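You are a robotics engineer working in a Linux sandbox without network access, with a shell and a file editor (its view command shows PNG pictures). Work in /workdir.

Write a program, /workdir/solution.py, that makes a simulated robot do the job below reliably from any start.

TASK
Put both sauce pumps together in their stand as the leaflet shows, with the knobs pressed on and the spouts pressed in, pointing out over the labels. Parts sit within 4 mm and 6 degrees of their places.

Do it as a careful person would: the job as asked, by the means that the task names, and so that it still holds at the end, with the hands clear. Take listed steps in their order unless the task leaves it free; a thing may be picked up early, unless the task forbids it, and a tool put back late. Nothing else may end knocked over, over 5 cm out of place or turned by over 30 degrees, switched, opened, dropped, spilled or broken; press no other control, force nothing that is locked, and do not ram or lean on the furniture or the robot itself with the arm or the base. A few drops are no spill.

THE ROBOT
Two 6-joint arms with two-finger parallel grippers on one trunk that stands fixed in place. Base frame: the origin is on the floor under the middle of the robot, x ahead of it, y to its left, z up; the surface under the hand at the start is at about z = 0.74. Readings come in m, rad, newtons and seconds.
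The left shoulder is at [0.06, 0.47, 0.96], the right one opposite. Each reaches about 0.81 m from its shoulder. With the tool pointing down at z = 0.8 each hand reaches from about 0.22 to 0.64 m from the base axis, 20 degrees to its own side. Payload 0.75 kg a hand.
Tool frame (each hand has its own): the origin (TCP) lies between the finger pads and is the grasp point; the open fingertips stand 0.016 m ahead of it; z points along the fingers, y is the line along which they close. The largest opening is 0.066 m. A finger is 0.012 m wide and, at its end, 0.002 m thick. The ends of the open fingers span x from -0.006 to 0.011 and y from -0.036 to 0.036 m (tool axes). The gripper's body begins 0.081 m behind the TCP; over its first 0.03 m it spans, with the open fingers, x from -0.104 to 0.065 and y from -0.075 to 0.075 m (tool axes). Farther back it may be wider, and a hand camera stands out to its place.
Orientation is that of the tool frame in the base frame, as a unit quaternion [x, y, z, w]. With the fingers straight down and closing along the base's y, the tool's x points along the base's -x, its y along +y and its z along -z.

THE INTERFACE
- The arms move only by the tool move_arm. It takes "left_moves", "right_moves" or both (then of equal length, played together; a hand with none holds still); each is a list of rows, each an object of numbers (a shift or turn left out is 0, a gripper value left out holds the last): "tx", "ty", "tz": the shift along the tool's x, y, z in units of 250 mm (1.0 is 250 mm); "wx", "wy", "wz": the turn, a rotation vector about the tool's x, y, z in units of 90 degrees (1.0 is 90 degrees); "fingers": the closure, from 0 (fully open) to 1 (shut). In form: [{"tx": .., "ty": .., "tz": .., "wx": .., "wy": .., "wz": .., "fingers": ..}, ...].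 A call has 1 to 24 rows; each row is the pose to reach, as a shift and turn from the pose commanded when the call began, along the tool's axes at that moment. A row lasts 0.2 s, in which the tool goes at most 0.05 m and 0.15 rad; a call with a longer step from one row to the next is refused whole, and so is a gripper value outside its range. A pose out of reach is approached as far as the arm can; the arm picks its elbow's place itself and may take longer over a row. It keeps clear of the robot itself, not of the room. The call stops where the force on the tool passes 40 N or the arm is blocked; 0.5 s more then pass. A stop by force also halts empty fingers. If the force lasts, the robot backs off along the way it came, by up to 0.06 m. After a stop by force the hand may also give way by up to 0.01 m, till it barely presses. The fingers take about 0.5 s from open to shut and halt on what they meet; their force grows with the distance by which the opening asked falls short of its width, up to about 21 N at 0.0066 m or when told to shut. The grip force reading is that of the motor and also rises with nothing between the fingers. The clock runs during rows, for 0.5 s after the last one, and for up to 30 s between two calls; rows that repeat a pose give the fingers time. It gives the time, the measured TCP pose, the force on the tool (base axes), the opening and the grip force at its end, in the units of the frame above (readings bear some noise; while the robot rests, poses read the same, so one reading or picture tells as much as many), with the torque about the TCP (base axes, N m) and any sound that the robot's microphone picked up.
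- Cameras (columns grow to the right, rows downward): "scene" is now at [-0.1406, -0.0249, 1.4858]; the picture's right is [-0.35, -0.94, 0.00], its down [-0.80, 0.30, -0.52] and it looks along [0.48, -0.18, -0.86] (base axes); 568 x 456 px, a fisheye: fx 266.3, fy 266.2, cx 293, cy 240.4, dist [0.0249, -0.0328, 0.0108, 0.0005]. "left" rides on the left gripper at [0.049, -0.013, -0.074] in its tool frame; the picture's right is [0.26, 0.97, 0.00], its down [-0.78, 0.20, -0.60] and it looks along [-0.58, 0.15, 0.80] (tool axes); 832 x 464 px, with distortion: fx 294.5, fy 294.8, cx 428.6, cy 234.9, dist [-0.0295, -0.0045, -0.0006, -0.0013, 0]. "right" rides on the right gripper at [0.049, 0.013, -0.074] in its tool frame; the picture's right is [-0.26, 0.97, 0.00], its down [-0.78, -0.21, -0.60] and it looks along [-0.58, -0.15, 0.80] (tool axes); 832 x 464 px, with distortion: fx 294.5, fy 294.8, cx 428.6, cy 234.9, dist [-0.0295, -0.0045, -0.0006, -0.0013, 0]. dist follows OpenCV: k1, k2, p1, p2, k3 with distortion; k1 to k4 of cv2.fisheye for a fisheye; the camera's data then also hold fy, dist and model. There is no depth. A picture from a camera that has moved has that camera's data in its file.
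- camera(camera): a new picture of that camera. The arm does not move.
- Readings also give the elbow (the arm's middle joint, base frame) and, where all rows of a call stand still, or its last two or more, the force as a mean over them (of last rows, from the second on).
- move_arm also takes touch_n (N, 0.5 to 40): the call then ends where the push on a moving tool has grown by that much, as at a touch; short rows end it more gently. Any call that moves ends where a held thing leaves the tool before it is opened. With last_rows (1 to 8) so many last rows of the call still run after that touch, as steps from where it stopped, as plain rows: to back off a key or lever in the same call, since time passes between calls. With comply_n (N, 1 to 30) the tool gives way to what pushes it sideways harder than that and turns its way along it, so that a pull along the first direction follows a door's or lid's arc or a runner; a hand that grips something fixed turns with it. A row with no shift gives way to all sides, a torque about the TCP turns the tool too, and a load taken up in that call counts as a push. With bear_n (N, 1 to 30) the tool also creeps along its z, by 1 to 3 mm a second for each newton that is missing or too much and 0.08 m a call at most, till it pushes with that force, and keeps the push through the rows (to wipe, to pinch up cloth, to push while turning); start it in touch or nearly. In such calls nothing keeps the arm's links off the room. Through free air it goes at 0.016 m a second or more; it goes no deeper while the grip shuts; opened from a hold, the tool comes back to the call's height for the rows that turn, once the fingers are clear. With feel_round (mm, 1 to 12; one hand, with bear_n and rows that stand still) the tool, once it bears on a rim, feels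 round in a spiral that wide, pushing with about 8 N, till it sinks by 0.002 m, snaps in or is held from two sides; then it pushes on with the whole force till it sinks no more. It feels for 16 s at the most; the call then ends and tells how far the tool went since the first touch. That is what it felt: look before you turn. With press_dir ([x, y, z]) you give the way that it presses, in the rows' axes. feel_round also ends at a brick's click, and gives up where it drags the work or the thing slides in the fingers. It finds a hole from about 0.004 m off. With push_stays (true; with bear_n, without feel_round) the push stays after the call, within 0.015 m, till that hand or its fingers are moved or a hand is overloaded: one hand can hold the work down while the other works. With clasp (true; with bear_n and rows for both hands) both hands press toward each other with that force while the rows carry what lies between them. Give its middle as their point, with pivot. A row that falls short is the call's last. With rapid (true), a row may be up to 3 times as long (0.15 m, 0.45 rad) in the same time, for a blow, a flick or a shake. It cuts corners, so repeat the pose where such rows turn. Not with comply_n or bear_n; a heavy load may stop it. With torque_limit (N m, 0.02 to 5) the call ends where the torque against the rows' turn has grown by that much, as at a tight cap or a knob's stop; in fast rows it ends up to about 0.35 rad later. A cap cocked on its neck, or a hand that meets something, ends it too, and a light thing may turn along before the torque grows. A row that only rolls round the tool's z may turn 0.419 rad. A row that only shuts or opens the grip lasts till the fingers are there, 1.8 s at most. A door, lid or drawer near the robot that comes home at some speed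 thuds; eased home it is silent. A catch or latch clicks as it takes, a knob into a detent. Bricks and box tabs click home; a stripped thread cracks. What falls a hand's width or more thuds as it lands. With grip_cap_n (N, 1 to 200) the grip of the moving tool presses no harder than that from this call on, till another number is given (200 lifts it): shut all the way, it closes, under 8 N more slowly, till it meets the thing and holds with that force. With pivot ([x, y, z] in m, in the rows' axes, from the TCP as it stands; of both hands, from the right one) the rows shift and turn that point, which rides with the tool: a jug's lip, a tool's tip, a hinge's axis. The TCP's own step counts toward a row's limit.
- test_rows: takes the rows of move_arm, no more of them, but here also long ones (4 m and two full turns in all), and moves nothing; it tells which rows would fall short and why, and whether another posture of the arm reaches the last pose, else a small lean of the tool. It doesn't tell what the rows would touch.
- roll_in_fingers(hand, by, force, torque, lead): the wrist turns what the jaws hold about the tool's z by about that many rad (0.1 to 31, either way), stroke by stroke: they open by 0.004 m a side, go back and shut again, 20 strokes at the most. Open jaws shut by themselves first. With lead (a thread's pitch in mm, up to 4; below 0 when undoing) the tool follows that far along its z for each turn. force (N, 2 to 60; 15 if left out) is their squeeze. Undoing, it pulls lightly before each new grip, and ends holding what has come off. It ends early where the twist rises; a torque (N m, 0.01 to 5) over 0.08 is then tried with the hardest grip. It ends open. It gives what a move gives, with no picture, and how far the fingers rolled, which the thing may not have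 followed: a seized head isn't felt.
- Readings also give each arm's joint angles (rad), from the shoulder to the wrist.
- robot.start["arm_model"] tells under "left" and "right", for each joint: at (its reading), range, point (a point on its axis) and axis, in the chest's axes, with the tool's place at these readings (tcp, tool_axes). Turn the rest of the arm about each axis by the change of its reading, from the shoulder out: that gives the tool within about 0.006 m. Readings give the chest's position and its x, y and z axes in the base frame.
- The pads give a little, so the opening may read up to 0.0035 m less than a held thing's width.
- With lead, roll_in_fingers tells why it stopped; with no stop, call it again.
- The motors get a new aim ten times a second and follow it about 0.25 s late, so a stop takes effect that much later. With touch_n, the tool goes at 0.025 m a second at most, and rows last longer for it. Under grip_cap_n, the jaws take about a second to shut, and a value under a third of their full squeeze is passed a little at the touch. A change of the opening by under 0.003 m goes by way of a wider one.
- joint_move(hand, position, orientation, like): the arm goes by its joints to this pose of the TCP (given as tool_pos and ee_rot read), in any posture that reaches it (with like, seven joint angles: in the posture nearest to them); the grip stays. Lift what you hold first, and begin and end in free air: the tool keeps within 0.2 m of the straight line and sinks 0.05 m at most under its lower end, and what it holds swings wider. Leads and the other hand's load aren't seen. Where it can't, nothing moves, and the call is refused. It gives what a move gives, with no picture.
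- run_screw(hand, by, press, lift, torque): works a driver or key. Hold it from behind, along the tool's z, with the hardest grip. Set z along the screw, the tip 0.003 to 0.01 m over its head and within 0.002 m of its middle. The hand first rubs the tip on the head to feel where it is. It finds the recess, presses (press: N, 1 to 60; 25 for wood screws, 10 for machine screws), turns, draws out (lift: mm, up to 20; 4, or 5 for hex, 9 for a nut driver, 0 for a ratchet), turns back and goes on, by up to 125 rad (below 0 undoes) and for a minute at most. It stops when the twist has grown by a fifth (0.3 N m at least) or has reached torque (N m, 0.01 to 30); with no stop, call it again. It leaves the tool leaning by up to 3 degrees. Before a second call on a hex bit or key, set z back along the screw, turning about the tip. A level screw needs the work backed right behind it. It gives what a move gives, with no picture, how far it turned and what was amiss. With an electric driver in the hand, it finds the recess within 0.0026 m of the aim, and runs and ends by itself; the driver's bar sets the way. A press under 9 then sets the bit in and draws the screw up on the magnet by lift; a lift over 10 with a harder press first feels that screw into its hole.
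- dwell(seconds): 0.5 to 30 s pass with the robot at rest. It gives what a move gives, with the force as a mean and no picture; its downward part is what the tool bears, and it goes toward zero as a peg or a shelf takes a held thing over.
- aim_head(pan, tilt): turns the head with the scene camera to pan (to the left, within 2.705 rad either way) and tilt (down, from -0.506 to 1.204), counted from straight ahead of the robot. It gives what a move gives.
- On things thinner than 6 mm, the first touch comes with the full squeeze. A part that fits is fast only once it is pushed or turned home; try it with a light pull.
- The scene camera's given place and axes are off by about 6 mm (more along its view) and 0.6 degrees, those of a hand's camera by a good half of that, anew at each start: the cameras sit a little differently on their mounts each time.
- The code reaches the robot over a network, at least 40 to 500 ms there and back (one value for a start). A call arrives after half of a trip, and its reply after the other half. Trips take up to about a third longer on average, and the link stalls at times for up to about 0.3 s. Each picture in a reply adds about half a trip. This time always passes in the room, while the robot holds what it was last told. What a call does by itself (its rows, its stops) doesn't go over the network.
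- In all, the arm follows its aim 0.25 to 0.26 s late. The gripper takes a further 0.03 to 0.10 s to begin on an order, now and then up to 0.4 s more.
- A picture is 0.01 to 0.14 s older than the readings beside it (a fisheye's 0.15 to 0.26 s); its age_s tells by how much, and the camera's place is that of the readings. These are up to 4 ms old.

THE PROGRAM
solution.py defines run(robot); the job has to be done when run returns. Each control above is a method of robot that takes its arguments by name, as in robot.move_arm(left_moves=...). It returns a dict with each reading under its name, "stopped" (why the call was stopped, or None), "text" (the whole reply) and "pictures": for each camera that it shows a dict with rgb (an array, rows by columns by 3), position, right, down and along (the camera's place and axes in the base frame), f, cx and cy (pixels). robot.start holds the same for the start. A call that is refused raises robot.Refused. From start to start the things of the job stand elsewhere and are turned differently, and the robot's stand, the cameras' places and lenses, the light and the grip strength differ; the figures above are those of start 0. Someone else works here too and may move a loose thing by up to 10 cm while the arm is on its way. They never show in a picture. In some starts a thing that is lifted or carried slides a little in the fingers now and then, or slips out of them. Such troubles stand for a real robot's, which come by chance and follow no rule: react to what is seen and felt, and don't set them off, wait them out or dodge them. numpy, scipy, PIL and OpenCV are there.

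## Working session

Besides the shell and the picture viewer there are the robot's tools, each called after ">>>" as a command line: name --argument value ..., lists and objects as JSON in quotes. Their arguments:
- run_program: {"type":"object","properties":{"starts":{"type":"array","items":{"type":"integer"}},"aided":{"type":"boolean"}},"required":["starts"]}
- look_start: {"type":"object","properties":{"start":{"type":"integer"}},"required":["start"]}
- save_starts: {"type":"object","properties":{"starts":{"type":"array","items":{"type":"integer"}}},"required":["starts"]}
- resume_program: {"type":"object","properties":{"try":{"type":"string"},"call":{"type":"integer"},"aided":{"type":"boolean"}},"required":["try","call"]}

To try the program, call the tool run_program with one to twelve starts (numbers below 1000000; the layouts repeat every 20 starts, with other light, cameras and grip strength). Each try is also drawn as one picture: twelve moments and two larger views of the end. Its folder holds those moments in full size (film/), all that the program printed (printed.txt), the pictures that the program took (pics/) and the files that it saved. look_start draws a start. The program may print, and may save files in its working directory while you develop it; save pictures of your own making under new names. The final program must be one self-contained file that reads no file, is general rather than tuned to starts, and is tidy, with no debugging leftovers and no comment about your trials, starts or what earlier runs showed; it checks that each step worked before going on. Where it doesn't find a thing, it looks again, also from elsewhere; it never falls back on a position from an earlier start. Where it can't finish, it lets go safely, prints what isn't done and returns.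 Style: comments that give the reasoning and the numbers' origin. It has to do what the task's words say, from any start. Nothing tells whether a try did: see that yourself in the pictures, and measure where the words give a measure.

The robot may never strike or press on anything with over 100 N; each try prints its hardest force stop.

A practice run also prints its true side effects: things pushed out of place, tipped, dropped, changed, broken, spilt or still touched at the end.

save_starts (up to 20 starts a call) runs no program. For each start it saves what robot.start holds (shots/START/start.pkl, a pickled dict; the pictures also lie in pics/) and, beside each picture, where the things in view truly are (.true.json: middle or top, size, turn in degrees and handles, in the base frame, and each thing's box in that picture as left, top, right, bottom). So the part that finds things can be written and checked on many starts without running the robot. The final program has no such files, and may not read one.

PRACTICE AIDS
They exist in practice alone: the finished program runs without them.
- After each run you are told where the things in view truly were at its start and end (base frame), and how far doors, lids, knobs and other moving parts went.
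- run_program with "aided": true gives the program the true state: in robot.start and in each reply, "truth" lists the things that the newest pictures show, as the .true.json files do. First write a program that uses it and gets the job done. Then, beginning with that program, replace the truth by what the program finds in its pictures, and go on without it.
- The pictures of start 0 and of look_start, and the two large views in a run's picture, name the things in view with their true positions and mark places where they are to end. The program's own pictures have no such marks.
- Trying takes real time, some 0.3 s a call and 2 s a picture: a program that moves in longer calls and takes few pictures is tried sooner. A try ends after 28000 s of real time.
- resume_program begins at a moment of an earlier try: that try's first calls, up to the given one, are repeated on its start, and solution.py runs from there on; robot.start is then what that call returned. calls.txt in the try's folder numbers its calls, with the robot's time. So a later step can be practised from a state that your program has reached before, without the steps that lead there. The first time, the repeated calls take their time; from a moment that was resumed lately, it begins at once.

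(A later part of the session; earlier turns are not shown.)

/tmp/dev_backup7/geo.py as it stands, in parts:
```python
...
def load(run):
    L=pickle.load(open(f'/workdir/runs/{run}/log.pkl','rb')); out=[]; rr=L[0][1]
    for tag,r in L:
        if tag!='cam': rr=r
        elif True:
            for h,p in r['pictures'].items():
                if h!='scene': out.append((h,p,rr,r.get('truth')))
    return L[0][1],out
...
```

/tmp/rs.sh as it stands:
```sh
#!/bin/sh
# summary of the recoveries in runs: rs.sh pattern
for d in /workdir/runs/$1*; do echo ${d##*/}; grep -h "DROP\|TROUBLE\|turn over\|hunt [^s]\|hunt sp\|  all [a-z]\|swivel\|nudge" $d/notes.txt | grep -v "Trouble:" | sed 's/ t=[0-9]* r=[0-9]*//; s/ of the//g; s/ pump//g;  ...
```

```bash
cd /workdir; cat dev/c_parts.py
```

```text
# Sizes in mm, measured from close pictures of the parts. Each part's frame has
# its origin in the middle of its foot and z up; x runs away from the labels.

def tray_mesh(outward):
    """The tray with its nests; the origin is on its floor."""
    rim = slab([(0, 0, 0, -4), (164, 134, 11, -4), (165, 135, 11.5, 8.3), (164, 134, 10.5, 9.8),
                (163, 133, 9.5, 8.3), (162, 132, 8.5, 0), (0, 0, 0, 0)], 5 * outward, n=6)
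    ring = lathe([(15.7, -1), (15.7, 10), (12.7, 10), (12.7, 0)])
    tee = lathe([(7.5, -1), (7.5, 12), (0, 12)], n=20)
    socket = lathe([(8.5, -1), (8.5, 11), (5.5, 11), (5.5, 0)], n=20)
    post = lathe([(3.5, -1), (3.5, 39.5), (0, 39.5)], -25, 12)
    nests = [("piston", ring), ("ball", tee), ("spout", socket), ("spout", post)]
    return Mesh((BLUE, rim), *[(BLUE, rings + KINDS[kind].nest * [1, outward, 1]) for kind, rings in nests],
                grain=4 * MM)


def stand_mesh():
    walls = [block((-62, -46, -100, 100, 0), (-62, -46, -100, 100, 46.8), (-62, -61.7, -100, 100, 49.9)),
             block((46, 62, -100, 100, 0), (46, 62, -100, 100, 46.8), (61.7, 62, -100, 100, 49.9)),
             block((-46, 46, -21, 21, 0), (-46, 46, -21, 21, 45.8), (-46, 46, -18.2, 18.2, 50)),
             block((-46, 46, 79, 100, 0), (-46, 46, 79, 100, 45.8), (-46, 46, 81.8, 100, 50)),
             block((-46, 46, -100, -79, 0), (-46, 46, -100, -79, 45.8), (-46, 46, -100, -81.8, 50)),
             block((-46, 46, -80, 80, 0), (-46, 46, -80, 80, 8))]
    labels = [(colour, block((-62.2, -61, y, y + 80, 15), (-62.2, -61, y, y + 80, 41)))
              for colour, y in ((RED, 10), (YELLOW, -90))]
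    return Mesh(*[(STEEL, wall) for wall in walls], *labels, crease=20 * DEG, grain=3 * MM)


def jar_mesh(colour):
    wall = slab([(0, 0, 0, 0), (45, 28, 3.3, 0), (45, 28, 3.3, 94.2), (44.2, 27.2, 2.5, 95),
                 (42.6, 25.6, 1, 95), (42.6, 25.6, 1, 3), (0, 0, 0, 3)])
    seat = lathe([(21.9, 3), (21.9, 24), (21.1, 24), (16.6, 19.5), (16.6, 4), (0, 4)])
    return Mesh((colour, wall), (colour, seat))


def barrel_mesh(_):
    return Mesh((STEEL, lathe([(0, 0), (15.2, 0), (16, 0.8), (16, 87.6), (14.5, 88), (12.5, 86.4), (12.5, 4), (0, 4)])))


def ball_mesh(_):
    return Mesh((WHITE, lathe([(8 * np.sin(a), 8 - 8 * np.cos(a)) for a in np.linspace(0, np.pi, 13)], n=24)))


def spring_mesh(_):
    """Seen from above or from close by, the coils merge into a tube."""
    wall = [(10.25, 0), (11.1, 0.4), (11.4, 1.2), (11.4, 34.8), (11.1, 35.6), (10.25, 36),
            (9.4, 35.6), (9.1, 34.8), (9.1, 1.2), (9.4, 0.4), (10.25, 0)]
    return Mesh((STEEL, lathe(wall)), crease=np.pi)


def coil_mesh(_):
    """A spring that lies shows its six turns of 2.5 mm wire between two closed rings."""
    t = np.linspace(0, 1, 85)
    coil = np.c_[-10.25 * np.sin(12 * np.pi * t), 10.25 * np.cos(12 * np.pi * t), 1.25 + 33.5 * t]
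    rings = [lathe([(10.25 + 1.25 * np.sin(a), z - 1.25 * np.cos(a)) for a in np.linspace(0, 2 * np.pi, 7)], n=20)
             for z in (1.25, 34.75)]
    return Mesh(*[(STEEL, wire) for wire in (pipe(coil, 1.25, UP, 6), *rings)], crease=np.pi)


def piston_mesh(colour):
    return Mesh((colour, lathe([(0, 0), (12, 0), (12, 18), (5.9, 18), (5.9, 71.5), (3.9, 72),
                                (3.9, 79.7), (2.6, 81), (0, 81)])))


def lid_mesh(_):
    plate = block((-46.2, 46.2, -29.4, 29.4, 7), (-46.2, 46.2, -29.4, 29.4, 10.7))
    # Four wedges underneath lead the lid into the jar from up to 3 mm off.
    wedges = [block((-36.2, 36.2, 22.1, 22.5, 0), (-36.2, 36.2, 22.1, 25, 7)),
              block((38.8, 39.2, -19.2, 19.2, 0), (38.8, 42, -19.2, 19.2, 7))]
    wedges += [np.array(wedge) * [-1, -1, 1] for wedge in wedges]
    guide = lathe([(12, 9), (12, 24.7), (6.9, 24.7), (6.9, 10.7)])
    socket = lathe([(8.9, 9), (8.9, 22.9), (6.2, 22.9), (4.6, 21.2), (4.6, 13), (0, 13)], -31.2)
    return Mesh(*[(STEEL, rings) for rings in (plate, *wedges, guide, socket)])


def spout_mesh(_):
    bend = [(-7 + 7 * np.cos(a), 0, 34.8 + 7 * np.sin(a)) for a in np.linspace(0, np.pi / 2, 5)]
    nozzle = [(-35.8, 0, 41.8), (-38.2, 0, 41.4), (-40.2, 0, 40.2), (-41.7, 0, 38.3), (-46.2, 0, 30.2)]
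    stem = lathe([(0, 0), (3.5, 0), (4.5, 1), (4.5, 9), (7.3, 9), (7.3, 25.5), (5.8, 27), (0, 27)], n=24)
    return Mesh((STEEL, stem), (STEEL, pipe([(0, 0, 26)] + bend + nozzle, 4.5, (0, 1, 0), 16)))


def knob_mesh(colour):
    return Mesh((colour, lathe([(0, 0), (8.9, 0), (8.9, 12.8), (16, 12.8), (16, 21.8), (13, 25), (0, 25)])))


def turned_about(axis, *angles):
    return [turn(np.eye(3)[axis] * angle * DEG) for angle in angles]


# How the fingers, which unturned close along y, can be turned to take a round place, two flat sides,
# an end wall, or the nozzle by its upper and lower side.
ROUND, FLAT, ENDWISE = turned_about(2, *range(-180, 180, 15)), turned_about(2, -180, 0), turned_about(2, -90, 90)
NOZZLE = turned_about(0, -90, 90)


class Kind:
    """What there is to know about one kind of part; lengths are given in mm, angles in degrees.

    nest: its place in a tray, y counting outward.
    base, seat: the kind of thing that it goes into, and where.
    slack: the spread of its pose in that seat, from the gaps round it.
    grips: places for the pads, each as x, z, the width there and the turns. It is fitted by the
        first; the others serve if it has fallen over.
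    gates: the narrow places on the way to the seat, each as the kind of thing that it meets,
        the height on that thing, and the depth past it at which the part's foot is surely through.
    drop: how far it has to fall, as the fingers do not fit into the barrel.
    snaps: whether it is pressed home.
    turns: how many turns look alike; 0 if it is round.
    stands, lies: the ways in which its shape lets it rest on a flat surface, fit for use or not,
        as rotation vectors; the nearest to upright come first.
    lying_mesh: its looks when it lies, if they differ."""

    def __init__(self, mesh, nest, base, seat, slack, grips, gates,
                 drop=0, snaps=False, turns=0, stands=((0, 0, 0),), lies=(), lying_mesh=None):
        self.mesh, self.lying_mesh = mesh, lying_mesh or mesh
        self.base, self.drop, self.snaps, self.turns = base, drop * MM, snaps, turns
        self.nest, self.seat, self.slack = np.array(nest, float), np.array(seat) * MM, spread(*slack)
        self.grips = [(np.array([x, 0, z]) * MM, width * MM, ways) for x, z, width, ways in grips]
        self.gates = [(kind, height * MM, depth * MM) for kind, height, depth in gates]
        self.stands, self.lies = ([turn(np.array(vector) * DEG) for vector in ways] for ways in (stands, lies))

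    def points_somewhere(self, axes):
        """Whether, in this attitude, it looks different as it is turned on the table."""
        return self.turns > 0 or abs(axes[2, 2]) < 0.99


# In the leaflet's order.
KINDS = {
    "jar": Kind(jar_mesh, nest=(85, 75, 0), base="stand", seat=(0, 50, 8), slack=(0.7, 0.2, 0.2, 0.7),
                grips=[(x, z, 56, FLAT) for z in (82, 48, 15) for x in (0, -30, 30)]
                + [(x, 87, 2.4, ENDWISE) for x in (-43.8, 43.8)],
                gates=[("stand", 50, 38)], turns=2, lies=[(90, 0, 0), (0, 90, 0), (0, 180, 0)]),
    "barrel": Kind(barrel_mesh, nest=(110, 0, 0), base="jar", seat=(0, 0, 4), slack=(0.5, 0.2, 0.8, 0.01),
                   grips=[(0, z, 31.5, ROUND) for z in (78, 55, 33, 10)],
                   gates=[("jar", 95, 5), ("jar", 24, 16)], lies=[(0, 90, 0), (0, 180, 0)]),
    "ball": Kind(ball_mesh, nest=(-110, -75, 10), base="barrel", seat=(0, 0, 4), slack=(0.5, 0.2, 0.01, 0.01),
                 grips=[(0, 10.5, 16, ROUND)], gates=[("barrel", 88, -5)], drop=83),
    "spring": Kind(spring_mesh, nest=(-35, -75, 0), base="barrel", seat=(0, 0, 22), slack=(0.7, 0.2, 0.5, 0.01),
                   grips=[(0, z, 22, ROUND) for z in (29, 18, 7)], gates=[("barrel", 88, 5)], drop=52,
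                   stands=[(0, 0, 0), (0, 180, 0)], lies=[(0, 90, 0), (90, 0, 0)], lying_mesh=coil_mesh),
    "piston": Kind(piston_mesh, nest=(100, -75, 0), base="barrel", seat=(0, 0, 58), slack=(0.5, 1, 3, 0.01),
                   grips=[(0, 63, 12, ROUND), (0, 35, 12, ROUND), (0, 10, 24, ROUND)],
                   gates=[("barrel", 88, 26)], lies=[(0, 98.5, 0)]),
    "lid": Kind(lid_mesh, nest=(-60, 75, 0), base="jar", seat=(0, 0, 88), slack=(0.6, 0.4, 0.3, 0.7),
                grips=[(0, 22, 24, ROUND)] + [(x, 9, 58.8, FLAT) for x in (0, -30, 30)],
                gates=[("piston", 81, 18), ("jar", 95, 4)], turns=1, lies=[(140, 0, 0), (-140, 0, 0), (0, 176, 0)]),
    "spout": Kind(spout_mesh, nest=(25.5, -7, 2), base="lid", seat=(-31.2, 0, 13.3), slack=(0.3, 0.5, 1, 4),
                  grips=[(0, z, 14.6, ROUND) for z in (21, 13)] + [(x, 41.8, 9, NOZZLE) for x in (-14, -23, -32)],
                  gates=[("lid", 22.9, 8.6)], snaps=True, turns=1, stands=[], lies=[(94, 0, 0), (-94, 0, 0)]),
    "knob": Kind(knob_mesh, nest=(-100, -7, 0), base="piston", seat=(0, 0, 72), slack=(0.3, 0.5, 1, 0.01),
                 grips=[(0, z, 32, ROUND) for z in (21, 17, 13)], gates=[("piston", 81, 8)], snaps=True,
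                 lies=[(0, 61, 0), (0, 90, 0), (0, 105, 0), (0, 180, 0)]),
}


def finger_meshes(sign):
    """The tip of a finger, and the rest of it, with y counted from its pad."""
    def part(*levels):
        return block(*[(x0, x1, *sorted((sign * y0, sign * y1)), z) for x0, x1, y0, y1, z in levels])
    waist = (-16.4, 18.7, 4.1, 19.5, -30)
    return (Mesh((BLACK, part(waist, (-1.1, 9, 0.1, 1.1, 15.8))[1:]), crease=np.pi),
            Mesh((BLACK, part((-28, 28, 4, 42, -81), (-27, 29, 4, 38, -50), waist)), grain=6 * MM))


def body_mesh():
    """The gripper's housing, its camera and the bracket opposite, in the tool's frame."""
    boxes = [(-32, 32, -75, 75, -130, -81), (-40, 40, -35, 35, -210, -130),
             (32, 66, -28, 28, -105, -78), (-125, -32, -28, 28, -150, -96)]
    return Mesh(*[(BLACK, block((*box[:4], box[4]), (*box[:4], box[5]))) for box in boxes], grain=10 * MM)
```

```bash
cd /workdir; cat dev/e_arm.py
```

```text
# ---------------------------------------------------------------------------
# The arms. Joints: waist, shoulder, elbow, forearm roll, wrist, hand roll.
# ---------------------------------------------------------------------------

OPEN = 0.066
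STIFFNESS = np.array([65.0, 265.0, 230.0, 68.0, 100.0, 8.0])  # N m / rad, from the force readings


class Trouble(Exception):
    """A step did not go as meant."""


class NoWay(Trouble):
    """A place that a hand cannot get to."""


class Missing(Trouble):
    """A thing is not where it was taken to be."""

    def __init__(self, thing):
        super().__init__(f"the {thing.name} is not where it was")
        self.thing = thing


def droop(q):
    """How far (rad) the joints' commands must lead them to bear the arm's own weight.

    The figures here and in `play` are fitted to commands and readings of moves in free air."""
    upper, fore, hand = np.sin(np.cumsum(q[[1, 2, 4]]))
    return np.array([0, -5.2 - 17.2 * upper - 5.5 * fore, -0.9 - 8 * fore, 6.9 * np.sin(q[3]), -3.5 * hand, 0]) * 1e-3


def play(q):
    """How far (rad) a command must lead beyond the droop, either way, to overcome the friction."""
    return np.array([2.55, 6.9 + 12.2 * np.sin(q[1]), 6.3, 2.0, 2.7, 2.5]) * 1e-3


def tool_axes(azimuth, lean):
    """Fingers down, then leaning to point along the azimuth, closing level across it."""
    return turn(UP * azimuth) @ turn([0, -lean, 0]) @ np.diag([-1.0, 1.0, -1.0])


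def camera_pose(picture):
    u, _, vt = np.linalg.svd(np.transpose([picture["right"], picture["down"], picture["along"]]))
    return pose(picture["position"], u @ vt)


class Arm:
    """One arm: where its tool truly is, and moves that allow for friction and offsets."""

    def __init__(self, robot, side):
        self.robot, self.side, self.partner = robot, side, None
        self.outward = 1 if side == "left" else -1
        model = robot.start["arm_model"][side]
        points = np.array(model["point"] + [model["tcp"]])[[1, 3, 5, 7]]
        self.shoulder = points[0] + robot.start["chest position"]
        self.links = np.linalg.norm(np.diff(points, axis=0), axis=1)
        self.tool = Thing(side + " hand", body_mesh())
        self.tips, self.stubs = zip(*[[Thing("finger", mesh, parent=self.tool) for mesh in finger_meshes(sign)]
                                      for sign in (1, -1)])
        self.offsets = np.zeros(9)  # of the joints' zeros, and of the shoulder's place
        self.rest = np.zeros(6)  # what the offsets left unexplained in the last picture
        self.sightings = []
        self.opening, self.held, self.width, self.snapped = OPEN, None, 0.0, False
        self.read(robot.start)
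        self.command, self.adrift = self.q, True  # adrift: the pose that rows count from is not known
        self.mount = inv(self.tool.T) @ camera_pose(robot.start["pictures"][side])
        self.camera = Thing(side + " camera", None, self.mount, self.tool)

    def forward(self, q):
        """The tool's pose and Jacobian at the joint angles q."""
        T, frames = pose(self.shoulder), []
        for angle, axis, length in zip(q, (2, 1, 1, 2, 1, 2), (0, *self.links[:2], 0, 0, self.links[2])):
            frames.append((T[:3, 3], T[:3, axis]))
            axes = turn(np.eye(3)[axis] * angle)
            T = T @ pose(axes[:, 2] * length, axes)
        places, axes = map(np.array, zip(*frames))
        return T, np.c_[np.cross(axes, T[:3, 3] - places), axes].T

    def wrist(self, T):
        return T[:3, 3] - self.links[2] * T[:3, 2]

    def inverse(self, T):
        """Joint angles for a pose, elbow up; beyond reach, those of the straight arm."""
        w = self.wrist(T) - self.shoulder
        upper, fore = self.links[:2]
        elbow = np.arccos(np.clip((w @ w - upper ** 2 - fore ** 2) / (2 * upper * fore), -1, 1))
        waist = np.arctan2(w[1], w[0])
        shoulder = np.arctan2(norm(w[:2]), w[2]) - np.arctan2(fore * np.sin(elbow), upper + fore * np.cos(elbow))
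        M = (turn(UP * waist) @ turn([0, shoulder + elbow, 0])).T @ T[:3, :3]
        return np.array([waist, shoulder, elbow, np.arctan2(M[1, 2], M[0, 2]),
                         np.arccos(np.clip(M[2, 2], -1, 1)), np.arctan2(M[2, 1], -M[2, 0])])

    def ease(self, T):
        """Smallest margin (rad) to a straight or folded elbow, a straight wrist and the joints' stops."""
        q = self.joints_for(T)
        return min(q[2] - 0.42, 2.5 - q[2], 1.35 - q[1], q[4] - 0.3, 2.1 - q[4], 1.5 - abs(q[3]), 2.8 - abs(q[5]))

    def within_reach(self, T):
        """The pose, drawn toward the shoulder if the wrist would be over 0.585 m from it."""
        w = self.wrist(T) - self.shoulder - self.offsets[6:]
        excess = norm(w[:2]) - np.sqrt(0.585 ** 2 - w[2] ** 2)
        return shifted(T, -unit(w * [1, 1, 0]) * max(excess, 0))

    def modelled(self, q):
        T, J = self.forward(q + self.offsets[:6])
        return shifted(T, self.offsets[6:]), J

    def joints_for(self, T):
        return self.inverse(shifted(T, -self.offsets[6:])) - self.offsets[:6]

    def read(self, reply):
        self.reply = reply
        axes = Rotation.from_quat(reply[self.side + "_ee_rot"]).as_matrix()
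        self.q = self.inverse(pose(reply[self.side + "_tool_pos"], axes))
        self.gap = reply[self.side + "_finger_gap"]
        self.snapped |= "snap" in str(reply.get("heard"))
        self.tool.T = nudged(self.modelled(self.q)[0], self.rest)
        for tip, stub, sign in zip(self.tips, self.stubs, (1, -1)):
            tip.local = stub.local = pose((0, sign * self.gap / 2, 0))

    def learn(self, sightings=None):
        """Fit the offsets to all poses that pictures have shown, the present one last."""
        others = [(q, T) for q, T in self.sightings if norm(q - self.q) > 0.15]
        self.sightings = sightings or others + [(self.q, self.tool.T)]
        # The offsets explain a pose to about 1.5 mm and 0.4 degrees.
        weight = 1 / spread(1.5, 1.5, 0.4, 0.4)
        prior = 1 / np.array([0.03] * 3 + [0.07] * 3 + [0.015, 0.015, 0.004])
        for _ in range(2):
            rows, errors = [np.diag(prior)], [-prior * self.offsets]
            for q, seen in self.sightings:
                T, J = self.modelled(q)
                rows.append(np.c_[J, np.eye(6, 3)] * weight[:, None])
                errors.append(twist_between(T, seen) * weight)
            self.offsets += np.linalg.lstsq(np.vstack(rows), np.concatenate(errors), rcond=None)[0]
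        q, seen = self.sightings[-1]
        self.rest = twist_between(self.modelled(q)[0], seen)
        self.read(self.reply)

    def take_in(self, reply):
        """Read a move's reply. A stop, or a row that falls short, leaves a commanded pose that no reading tells."""
        for arm in (self, self.partner):
            arm.read(reply)
            if reply["stopped"] or f"{arm.side} hand out of reach" in reply["text"]:
                arm.command, arm.adrift = arm.q + droop(arm.q), True

    def set_joints(self, q):
        """Go by the joints. Unlike rows, this names the commanded pose outright."""
        command = q + droop(q)
        T = self.forward(command)[0]
        reply = self.robot.joint_move(hand=self.side, position=T[:3, 3].tolist(),
                                      orientation=Rotation.from_matrix(T[:3, :3]).as_quat().tolist(),
                                      like=list(self.reply[self.side + "_joint angles"]))
        self.command, self.adrift = command, False
        self.take_in(reply)

    def jump(self, T):
        """Go to a pose from any posture."""
        self.rest = np.zeros(6)
        self.set_joints(self.joints_for(T))

    def between(self, A, B, share):
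        """A pose on the way from A to B; the wrist goes straight, and so stays within reach."""
        axes = turn(twist_between(A, B)[3:] * share) @ A[:3, :3]
        return pose(self.wrist(A) * (1 - share) + self.wrist(B) * share + self.links[2] * axes[:, 2], axes)

    def move(self, *goals, step=0.03):
        """Take the tool through the goals, at most `step` a row and slower toward the end."""
        poses = [self.tool.T]
        for goal in goals:
            start, way = poses[-1], twist_between(poses[-1], goal)
            count = int(max(norm(way[:3]) / step, norm(way[3:]) / 0.11)) + 1
            shares = np.arange(1, count + 1) / count
            if goal is goals[-1] and norm(way[:3]) > 0.01 * count:
                shares = np.r_[shares[:-1], 1 - 0.4 / count, 1 - 0.1 / count, 1]
            poses += [self.between(start, goal, share) for share in shares]
        # What a picture showed beyond the offsets holds only near the place where it was taken.
        rests = [self.rest * np.exp(-(norm(twist_between(poses[0], T) * [1, 1, 1, 0.2, 0.2, 0.2]) / 0.15) ** 2)
                 for T in poses[1:]]
        path = [self.joints_for(nudged(T, -rest)) for T, rest in zip(poses[1:], rests)]
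        self.rest = rests[-1]
        self.follow(path)

    def lead(self):
        """How far the commands now lead the joints, beyond the droop."""
        return self.command - droop(self.q) - self.q

    def follow(self, path):
        """Take the joints along a path, each aim leading by the play in its joint's direction."""
        at, lead, aims = self.q, np.zeros(6), []
        for q in path:
            # Each call's aim is about 1 mrad off at random; a joint with less to go is left to its friction.
            moving = np.abs(q - at) > 1e-3
            lead = np.where(moving, np.sign(q - at) * play(q), lead)
            if not aims and (np.abs(lead - self.lead()) > play(q)).any():
                aims.append(at + 0.7 * lead)  # all joints then set off together
            at = np.where(moving, q, at)
            aims.append(at + lead)
        self.aim(aims + aims[-1:])

    def calls(self, commands):
        """The rows that give these commands, 24 to a call; a step too long for one row gets several."""
        poses = [self.forward(self.command)[0]]
        for command in commands:
            A, way = poses[-1], twist_between(poses[-1], self.forward(command)[0])
            count = int(max(norm(way[:3]) / 0.048, norm(way[3:]) / 0.145)) + 1
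            poses += [nudged(A, way * (k + 1) / count) for k in range(count)]
        for first in range(0, len(poses) - 1, 24):
            steps = [twist_between(np.eye(4), inv(poses[first]) @ T) for T in poses[first + 1:first + 25]]
            yield [dict(zip(("tx", "ty", "tz", "wx", "wy", "wz"), (step / np.repeat([0.25, np.pi / 2], 3)).tolist()),
                        fingers=1 - self.opening / OPEN) for step in steps]

    def aim(self, aims, partner_aims=()):
        """Give the motors these aims in turn; the other arm may get as many, if all steps are short."""
        plans = {arm: [q + droop(q) for q in qs] for arm, qs in ((self, aims), (self.partner, partner_aims)) if qs}
        for arm in plans:
            if arm.adrift:
                with contextlib.suppress(self.robot.Refused):
                    arm.set_joints(arm.q)
                note('  anchored', arm.side, not arm.adrift)  # dev
        for call in zip(*[arm.calls(commands) for arm, commands in plans.items()]):
            reply = self.robot.move_arm(**{arm.side + "_moves": rows for arm, rows in zip(plans, call)})
            self.take_in(reply)
            if reply["stopped"]:
                self.check_load()
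                raise Trouble(reply["stopped"])
        for arm, commands in plans.items():
            arm.command = commands[-1]
        self.check_load()

    def check_load(self):
        """The fingers shut further if a part has slipped out."""
        part = self.held
        if part is not None and self.gap < min(4 * MM, self.width - 3.5 * MM):  # the pads give by up to 3.5 mm
            self.held = None
            part.rest_on(None)
            raise Missing(part)

    def reach(self, goal, aside, height):
        """Move down to the goal, and again if the readings show the tool beyond these bounds of it."""
        for _ in range(4):
            self.move(goal, step=0.015)
            off = self.tool.at - goal[:3, 3]
            note('      reach', off * 1000)  # dev
            if norm(off[:2]) < aside and abs(off[2]) < height or off[2] > 7 * MM:
                break
        if norm(off) > 7 * MM:
            raise Trouble(f"something is in the {self.side} hand's way")

    def lower(self, goal, step):
        """Go to the goal, downward step by step; stop where something holds the hand up."""
        height = self.tool.at[2] - goal[2, 3]
        for rise in np.linspace(height, 0, max(1, int(height / step + 0.75)) + 1)[1:]:
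            self.move(shifted(goal, UP * rise), step=0.01)
            note('  down', round(rise * 1000, 1), (self.tool.at - goal[:3, 3]) * 1000, self.force())  # dev
            # The arm gives by about a millimetre for each newton.
            if self.tool.at[2] - goal[2, 3] - rise > 4 * MM and self.force()[2] > 3:
                break

    def lift(self, height):
        self.move(self.within_reach(shifted(self.tool.T, UP * height)))

    def relax(self):
        """Stop pushing."""
        self.aim([self.q + 0.4 * self.lead(), self.q, self.q])

    def lead_for(self, force, way=None):
        """The lead with which the tool pushes with a force while it stands or moves some way."""
        J = self.modelled(self.q)[1]
        torque = J[:3].T @ force
        turning = torque / 0.3 if way is None else np.linalg.solve(J, way) / 0.003
        return torque / STIFFNESS + play(self.q) * np.tanh(turning)

    def ramp(self, goal, lead):
        """Aims that go gradually to a pose with a lead, to move something heavy without a jolt."""
        # From a lead of 0.13 rad at the waist, the arm counts as blocked.
        end = self.joints_for(nudged(goal, -self.rest)) + np.r_[np.clip(lead[0], -0.1, 0.1), lead[1:]]
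        return [*np.linspace(self.q + self.lead(), end, 5)[1:], end]

    def force(self):
        return np.array(self.reply.get(self.side + "_mean force", self.reply[self.side + "_ft_force"]))

    def fingers(self, opening):
        self.opening = float(np.clip(opening, 0, OPEN))
        self.aim([self.q] * 2)

    def view(self):
        return View(self.robot.camera(camera=self.side)["pictures"][self.side], self.camera)

    def leave_behind(self, view):
        """Give a picture a hand of its own, which stays where it was taken; return that hand."""
        tool = Thing("tool", None, self.tool.T)
        view.camera = Thing("camera", None, self.camera.local, tool)
        view.hand = [Thing("finger", finger.mesh, finger.local, tool) for finger in self.tips + self.stubs]
        return tool
```

```bash
cd /workdir; sh /tmp/rs.sh 030_start128 30; grep -n "!!!" runs/030_start128/notes.txt | head; sh /tmp/rs.sh 030_start144 40 | grep -v " all valve"; sh /tmp/rs.sh 030_start126 8;  for d in runs/030*; do echo $d $(grep -c DROP $d/notes.txt) $(grep -h "left the" $d/notes.txt | cut -c1-12); done
```

```text
030_start128
[43] TROUBLE 0 the jar red missing
 all red jar [530 193 798] t61
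[77] hunt jar red 1080 trials [0.03 0.02 0.05 0.06 0.02 0.07 0.05 0.05 0.02 0.05 0.04 0.01 0.01 0.01 0.01 0.03 0.05 0.01 0.02 0.02 0.06 0.01
[77] TROUBLE 1 the jar red is not to be found
 all red jar [530 193 798] t61; spout [582 233 769] t9
[108] hunt jar red 1080 trials [0.03 0.06 0.01 0.01 0.01 0.01 0.06 0.04 0.01 0.02 0.02 0.03 0.01 0.05 0.04 0.05 0.07 0.02 0.05 0.07 0.04 0.0
[108] TROUBLE 2 the jar red is not to be found
[139] hunt jar red 1080 trials [0.02 0.05 0.05 0.02 0.04 0.01 0.03 0.06 0.03 0.07 0.01 0. 0.05 0.01 0.01 0.06 0.06 0.01 0.03 0.04 0.01 0.03 
[139] TROUBLE 3 the jar red is not to be found
[170] hunt jar red 1080 trials [0.03 0.01 0.03 0.02 0.03 0.01 0.05 0.07 0.03 0.04 0.01 0.01 0.03 0.03 0.04 0.05 0.02 0.01 0.01 0.06 0.04 0.0
[170] TROUBLE 4 the jar red is not to be found
[184] hunt jar red 27 0.63 [536.67 201.42 797.14] [61.96 -36.75]
[184] TROUBLE 5 no hand can take the jar red
40:[43 t=78 r=109] !!! stopped in row 15 (left hand): the held thing left the tool; the commanded pose is now the measured one
030_start144
[32] TROUBLE 0 the stand is not at the work place
[101] TROUBLE 0 the jar yellow missing
[112] hunt jar yellow 1 0.77 [604.37 -435.14 791.97] [0.63 176.28]
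[255] DROP ball yellow [425.02 -268.88 795.23] tilt 1
[258] TROUBLE 0 the ball yellow missing
[267] hunt ball yellow 1 0.58 [455.46 -266.41 751.55] [0.97 -1.74]
[518] DROP spout yellow [554.14 -341.55 791.36] tilt 2
[521] TROUBLE 0 the spout yellow missing
 all spout [482 -289 758] t123
[530] hunt spout yellow 27 0.43 [485.03 -299.5 754.31] [119.63 108.25]
[530] turn over right [0.33 -0.35 0.75] [94. 30. 11.08 18.5 ] [0. -0. 13.]
[548] TROUBLE 1 the spout yellow missing
 all spout [294 -326 746] t92
[557] hunt spout yellow 27 0.54 [293.1 -334.95 745. ] [109.92 24.59]
[557] turn over right [0.32 -0.36 0.75] [94. 0. 20.55 4. ] [0. -0. 13.]
[576] TROUBLE 2 the spout yellow missing
 all spout [300 -323 748] t100
[585] hunt spout yellow 27 0.6 [299.88 -332.45 744.07] [98.41 2.51]
[585] turn over right [0.32 -0.36 0.75] [94. 0. 10.94 4. ] [0. -0. 13.]
[603] TROUBLE 3 the spout yellow missing
 all spout [298 -324 747] t98
[612] hunt spout yellow 27 0.62 [297.61 -333.13 743.81] [97.41 -0.25]
[612] turn over right [0.32 -0.36 0.75] [94. 0. 10.42 4. ] [-0. 0. 13.]
[632] TROUBLE 4 the spout yellow missing
 all spout [297 -325 746] t92
[641] hunt spout yellow 27 0.58 [297.23 -332.78 742.39] [98. -1.99]
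[641] TROUBLE 5 no hand can take the spout yellow
[643] TROUBLE 6 no hand can take the spout yellow
[645] TROUBLE 7 no hand can take the spout yellow
[647] TROUBLE 8 no hand can take the spout yellow
[649] TROUBLE 9 no hand can take the spout yellow
030_start126
[142] TROUBLE 0 the barrel yellow missing
[143] TROUBLE 1 stopped in row 2 (right hand): the held thing left the tool; the commanded pose is now the measured one
[157] hunt barrel yellow 1 0.61 [679.75 -321.55 787.74] [0.35 -1.66]
[204] DROP ball red [446.39 163.21 802.97] tilt 1
[207] TROUBLE 0 the ball red missing
 all valve ball [721 208 752] t125
[239] hunt ball red 18 0.08 [594.94 -252.93 752.16] [0.69 0.08]
[239] TROUBLE 1 the ball red is not to be found
runs/030_start126 1 [143 t=208 r [143 t=208 r <run_path>.T
runs/030_start128 0 [43 t=78 r=1
runs/030_start131 3
runs/030_start134 3
runs/030_start135 3
runs/030_start136 3
runs/030_start137 3
runs/030_start139 3
runs/030_start144 2 [101 t=156 r
runs/030_start147 3
```

```bash
cd /workdir; for d in runs/0[0-3]*; do [ -f $d/notes.txt ] && awk -v d=${d##*/} '/=====/{p=$5" "$8} /lifted/{l=$1" "$2} /!!!.*left the tool/{print d, p, "lifted", l, "slip", $1,$2,$7,$8}' $d/notes.txt; done; for d in runs/0[0-3]*; do [ -f $d/notes.txt ] && grep -q "knob of the yellow" $d/notes.txt && echo -n "${d##*/} "; done; echo; sed -n 28,60p runs/030_start128/notes.txt | cut -c1-200 | grep -v "^  \|truth"
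```

```text
010_start1 barrel yellow lifted [133 t=212 slip [134 t=215 row 8
011_start5 barrel red lifted [107 t=184 slip [108 t=185 row 1
018_start10 jar red lifted  slip [47 t=108 row 6
018_start15 barrel yellow lifted [100 t=185 slip [140 t=240 row 1
018_start15 knob yellow lifted [650 t=1033 slip [678 t=1086 row 6
018_start15 knob yellow lifted [650 t=1033 slip [679 t=1086 row 1
021_start23 lid yellow lifted [350 t=549 slip [388 t=604 row 1
022_start35 jar red lifted  slip [44 t=93 row 6
022_start36 lid yellow lifted [369 t=675 slip [408 t=739 row 6
022_start41 barrel red lifted [103 t=196 slip [104 t=199 row 10
027_start48 spout yellow lifted [362 t=564 slip [398 t=640 row 7
028_start48 spout yellow lifted [362 t=564 slip [383 t=610 row 7
030_start126 barrel yellow lifted [102 t=158 slip [143 t=208 row 2
030_start128 jar red lifted [42 t=75 slip [43 t=78 row 15
030_start144 jar yellow lifted [100 t=154 slip [101 t=156 row 9
011_start4 012_start1 012_start2 012_start6 012_start7 013_start4 013_start9 014_start4 015_start4 017_start4 018_start10 018_start11 018_start12 018_start13 018_start14 018_start15 018_start16 018_start18 018_start19 018_start20 018_start21 020_start10 020_start15 020_start17 020_start20 021_start22 021_start23 021_start24 021_start25 021_start26 021_start27 021_start28 021_start29 021_start31 021_start32 021_start33 021_start34 022_start36 027_start48 028_start48 030_start131 030_start134 030_start135 030_start136 030_start137 030_start139 030_start147 
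[34 t=59 r=85] ===== jar of the red pump
[34 t=59 r=85] plan left lean 25.0 [-0.3   1.04  0.87  0.17  0.82 -0.39] [-1.05  0.94  1.03  0.45  0.99 -1.27]
[37 t=68 r=94]     left hand                  [ 1.57 -0.71 -0.65 -0.16  0.   -0.19] sd [0.35 0.28 0.16 0.1  0.09 0.16] [  0.76 469.65]
[37 t=68 r=94]     jar of the red pump        [ 0.43  0.46 -0.   -0.    0.   -0.44] sd [0.32 0.2  0.01 0.01 0.01 0.21] [  0.81 284.15]
[37 t=68 r=94]     needed jar of the red pump [  0.81 284.15]
[39 t=70 r=98]     left hand                  [ 0.01 -0.46 -0.42  0.05  0.02  0.02] sd [0.3  0.21 0.09 0.07 0.07 0.14] [  0.68 486.2 ]
[39 t=70 r=98]     jar of the red pump        [-0.27 -0.11 -0.   -0.    0.    0.29] sd [0.29 0.19 0.01 0.01 0.01 0.18] [  0.68 295.6 ]
[39 t=70 r=98]     needed jar of the red pump [  0.68 295.6 ]
[40 t=72 r=100]       reach [-0.27 -0.28 -0.99]
[40 t=72 r=100] at grasp [-0.27 -0.28 -0.99  0.09  0.17  0.04]
[41 t=73 r=102] gap 0.0551 moved [ 0.02  0.03 -0.99  0.04  0.06  0.26]
[42 t=75 r=104] lifted, gap 0.0551
[43 t=78 r=109] !!! stopped in row 15 (left hand): the held thing left the tool; the commanded pose is now the measured one
[43 t=78 r=109] TROUBLE 0 the jar of the red pump is not where it was
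[43 t=78 r=109] Traceback (most recent call last):
<run_path>.Missing: the jar of the red pump is not where it was

[43 t=78 r=109]   all red jar [530 193 798] t61
[44 t=79 r=110]   anchored left True
[46 t=81 r=112]   anchored right True
[50 t=86 r=119]     left hand                  [-0.29 -0.49 -1.14  0.16 -0.04  0.04] sd [0.27 0.29 0.19 0.08 0.08 0.05] [  0.65 518.9 ]
[50 t=86 r=119]     needed
[52 t=88 r=123]     left hand                  [ 0.14 -0.23  1.11  0.04 -0.04 -0.01] sd [0.18 0.23 0.13 0.07 0.07 0.05] [  0.55 606.05]
[52 t=88 r=123]     needed
```

```bash
cd /workdir; ls runs/030_start128/o004* runs/030_start128/o005* runs/030_start128/o018*; cat dev/mont.py; python - <<'E'
import pickle,numpy as np
np.set_printoptions(precision=3,suppress=True,linewidth=200)
L=pickle.load(open('/workdir/runs/030_start128/log.pkl','rb'))
for n,nm,k,r in L[39:45]:
    print(n,nm,r.get('t'),r.get('left_tool_pos'),r.get('left_finger_gap'),r.get('heard'), len(k.get('left_moves',[])))
k=L[42][2]['left_moves']
print(np.array([[r[a]*250 for a in ('tx','ty','tz')] for r in k]).round())
E
```

```text
runs/030_start128/o0050_look_0.jpg
runs/030_start128/o0052_look_0.jpg
runs/030_start128/o0054_hunt_0.jpg
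runs/030_start128/o0054_hunt_1.jpg
runs/030_start128/o0054_hunt_2.jpg
runs/030_start128/o0054_look_0.jpg
runs/030_start128/o0056_look_0.jpg
runs/030_start128/o0058_look_0.jpg
runs/030_start128/o0180_look_0.jpg
runs/030_start128/o0182_look_0.jpg
runs/030_start128/o0184_hunt_0.jpg
runs/030_start128/o0184_hunt_1.jpg
runs/030_start128/o0184_hunt_2.jpg
runs/030_start128/o0184_look_0.jpg
import sys, cv2, numpy as np
# usage: mont.py out cols rot scale files...
out, cols, rot, sc = sys.argv[1], int(sys.argv[2]), int(sys.argv[3]), float(sys.argv[4])
ims=[]
for f in sys.argv[5:]:
    im=cv2.imread(f)
    if rot: im=im[::-1,::-1]
    im=cv2.resize(im,None,fx=sc,fy=sc,interpolation=cv2.INTER_CUBIC if sc>1 else cv2.INTER_AREA)
    cv2.putText(im,f.split('/')[-1],(5,18),0,0.6,(0,255,0),1)
    ims.append(im)
h=max(i.shape[0] for i in ims); w=max(i.shape[1] for i in ims)
ims=[cv2.copyMakeBorder(i,0,h-i.shape[0],0,w-i.shape[1],0) for i in ims]
while len(ims)%cols: ims.append(np.zeros_like(ims[0]))
cv2.imwrite(out,np.vstack([np.hstack(ims[i:i+cols]) for i in range(0,len(ims),cols)]))
40 move_arm 71.7 [0.6598, 0.2987, 0.8346] 0.0661 None 6
41 move_arm 73.2 [0.6601, 0.299, 0.8346] 0.0551 None 2
42 move_arm 75.0 [0.66, 0.2991, 0.868] 0.0551 None 6
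43 move_arm 78.5 [0.5056, 0.1265, 0.957] 0.0 None 23
44 joint_move 79.3 [0.504, 0.125, 0.9568] 0.0 None 0
45 move_arm 80.5 [0.5042, 0.125, 0.957] 0.0 None 3
[[   3.    0.    5.]
 [ -11.    1.  -25.]
 [ -24.    1.  -51.]
 [ -36.    2.  -78.]
 [ -16.  -19.  -82.]
 [   1.  -40.  -90.]
 [  18.  -61.  -99.]
 [  35.  -82. -107.]
 [  52. -102. -115.]
 [  70. -122. -124.]
 [  86. -143. -132.]
 [ 103. -164. -141.]
 [ 123. -187. -138.]
 [ 140. -208. -147.]
 [ 156. -229. -156.]
 [ 173. -250. -165.]
 [ 190. -270. -174.]
 [ 207. -291. -183.]
 [ 221. -290. -158.]
 [ 228. -291. -145.]
 [ 231. -291. -138.]
 [ 232. -291. -136.]
 [ 232. -291. -136.]]ls: cannot access 'runs/030_start128/o004*': No such file or directory
```

```bash
cd /workdir; python dev/mont.py /tmp/m.png 2 1 0.6 runs/030_start128/o0184_hunt_0.jpg runs/030_start128/o0184_hunt_2.jpg runs/030_start139/o0591_look_1.jpg runs/030_start139/o0605_look_0.jpg; cat /tmp/cov.py; sed -n 1,30p /tmp/dry.py
```

```text
exec(open('/tmp/dry.py').read().split("if __name__")[0])
exec(open('/workdir/dev/h_work.py').read())
def note(*a): pass
import collections
kinds=sys.argv[1].split(','); N=int(sys.argv[2]); rng=np.random.default_rng(int(sys.argv[3]) if len(sys.argv)>3 else 0)
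BS={}
for kind in kinds:
  res=collections.Counter(); t0=time.time()
  for n in range(N):
    i=int(rng.integers(6)); side=('left','right')[rng.integers(2)]
    if i not in BS: BS[i]=bench(i); BS[i].nest={p:(p.parent,p.local) for p in BS[i].parts.values()}
    b=BS[i]; b.stand.T=work_place(b); part=b.parts[kind,side]; before=True
    for p in b.parts.values():
        if p is part: before=False
        p.parent,p.local=(p.base,p.seat) if before else b.nest[p]
    home=part.at.copy(); part.parent=None
    others=cKDTree(np.concatenate([apply(t.T,t.mesh.cloud) for t in b.fixtures() if t is not part]))
    while True:
        at=home+np.r_[rng.normal(0,.045,2),0]; fl=floor_under(b,at)
        if fl[2]<.742: continue
        att=part.facts.lies[eval(sys.argv[4]) if len(sys.argv)>4 else slice(9)] or part.facts.stands; A=att[rng.integers(len(att))]
        T=resting(part,fl,[turn(UP*(rng.uniform(0,6.3) if A[2,2]<.99 else rng.normal(0,.2)))@A],360)[0]
        pts=apply(T,part.mesh.cloud); pts=pts[pts[:,2]>.7475]
        if others.query(pts)[0].min()>.0018: break
    part.local=T; chain=''
    for k in range(4):
        if best_of(fitting_moves(b,part))[1]: chain+='F'; break
        p=plan_turning(b,part)
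        if p:
            part.local=shifted(p.goal,-UP*.0035)
            if kind=='spring' and part.T[2,2]<-.9: part.local=resting(part,floor_under(b,apply(p.goal,part.mesh.middle)),[np.eye(3)],360)[0]
            if kind=='knob' and 100<tilt_of(part.T)/DEG<110: part.local=resting(part,floor_under(b,apply(p.goal,part.mesh.middle)),[part.T[:3,:3]@turn([0,-15*DEG,0])],360)[0]
            chain+='S' if part.upright() else 'L%.0f'%(tilt_of(part.T)/DEG); continue
        chain+='-'; break
    res[chain]+=1
    if chain[-1]!='F': print('  ',kind,i,side,chain,apply(inv(part.tray.T)@T,part.mesh.middle)*1000,'tilt %.0f axis az %.0f'%(tilt_of(T)/DEG,np.arctan2(T[1,2],T[0,2])/DEG),flush=True)
  print(kind,dict(res),'%.0fs each'%((time.time()-t0)/N),flush=True)
import pickle,time,json,glob,sys
for f in sorted(glob.glob('/workdir/dev/[a-g]_*.py')): exec(open(f).read())
np.set_printoptions(precision=2, suppress=True, linewidth=220)
class R: pass
def bench(i):
    r=R(); r.start=pickle.load(open(f'/workdir/shots/{i}/start.pkl','rb')); b=Bench(r)
    t={x['name']:x for x in json.load(open(f'/workdir/shots/{i}/pics/000_scene.true.json'))['things']}
    for s,n in(('left','red jar'),('right','yellow jar')):
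        J=pose((*t[n]['centre'][:2],0.744),yaw=(t[n]['yaw']+90)*DEG); b.trays[s].T=J@inv(b.parts['jar',s].local)
    b.stand.T=pose((*t['pump stand']['centre'][:2],0.74),yaw=(t['pump stand']['yaw']+90)*DEG)
    return b
def al(T): return 'az %4.0f lean %2.0f'%(np.arctan2(-T[0,1],T[1,1])/DEG,np.arccos(-T[2,2])/DEG)
if __name__=='__main__':
  for i in range(20):
    t0=time.time(); b=bench(i); t1=time.time(); c=plan_pull(b)
    print(i,b.stand.at,round(yaw_of(b.stand.T)/DEG),c and (c[0].side,al(c[1]),c[1][:3,3]*1000),'%.1f %.1f'%(t1-t0,time.time()-t1))
  for i in (0,5):
    b=bench(i); b.stand.T=pose((0.40,-0.04,0.74))
    for k,part in b.parts.items():
        t0=time.time()
        try:
            arm,hold,seat=plan_grasp(b,part)
            P=part.T@hold; L=shifted(part.base.T@seat@hold,UP*(part.facts.release-part.facts.seat[2])); room=Room(b,arm)
            print(part.name.ljust(28),arm.side,al(P),'%.2f %.1f'%(arm.ease(P),1000*room.clearance(P,min(OPEN,part.facts.width+0.014))),'->',al(L),'%.2f %.1f'%(arm.ease(L),1000*room.clearance(L,min(OPEN,part.facts.width+0.008))),'%.1fs'%(time.time()-t0))
        except Trouble as e: print(e); seat=part.seat
        part.parent=part.base; part.local=seat
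```

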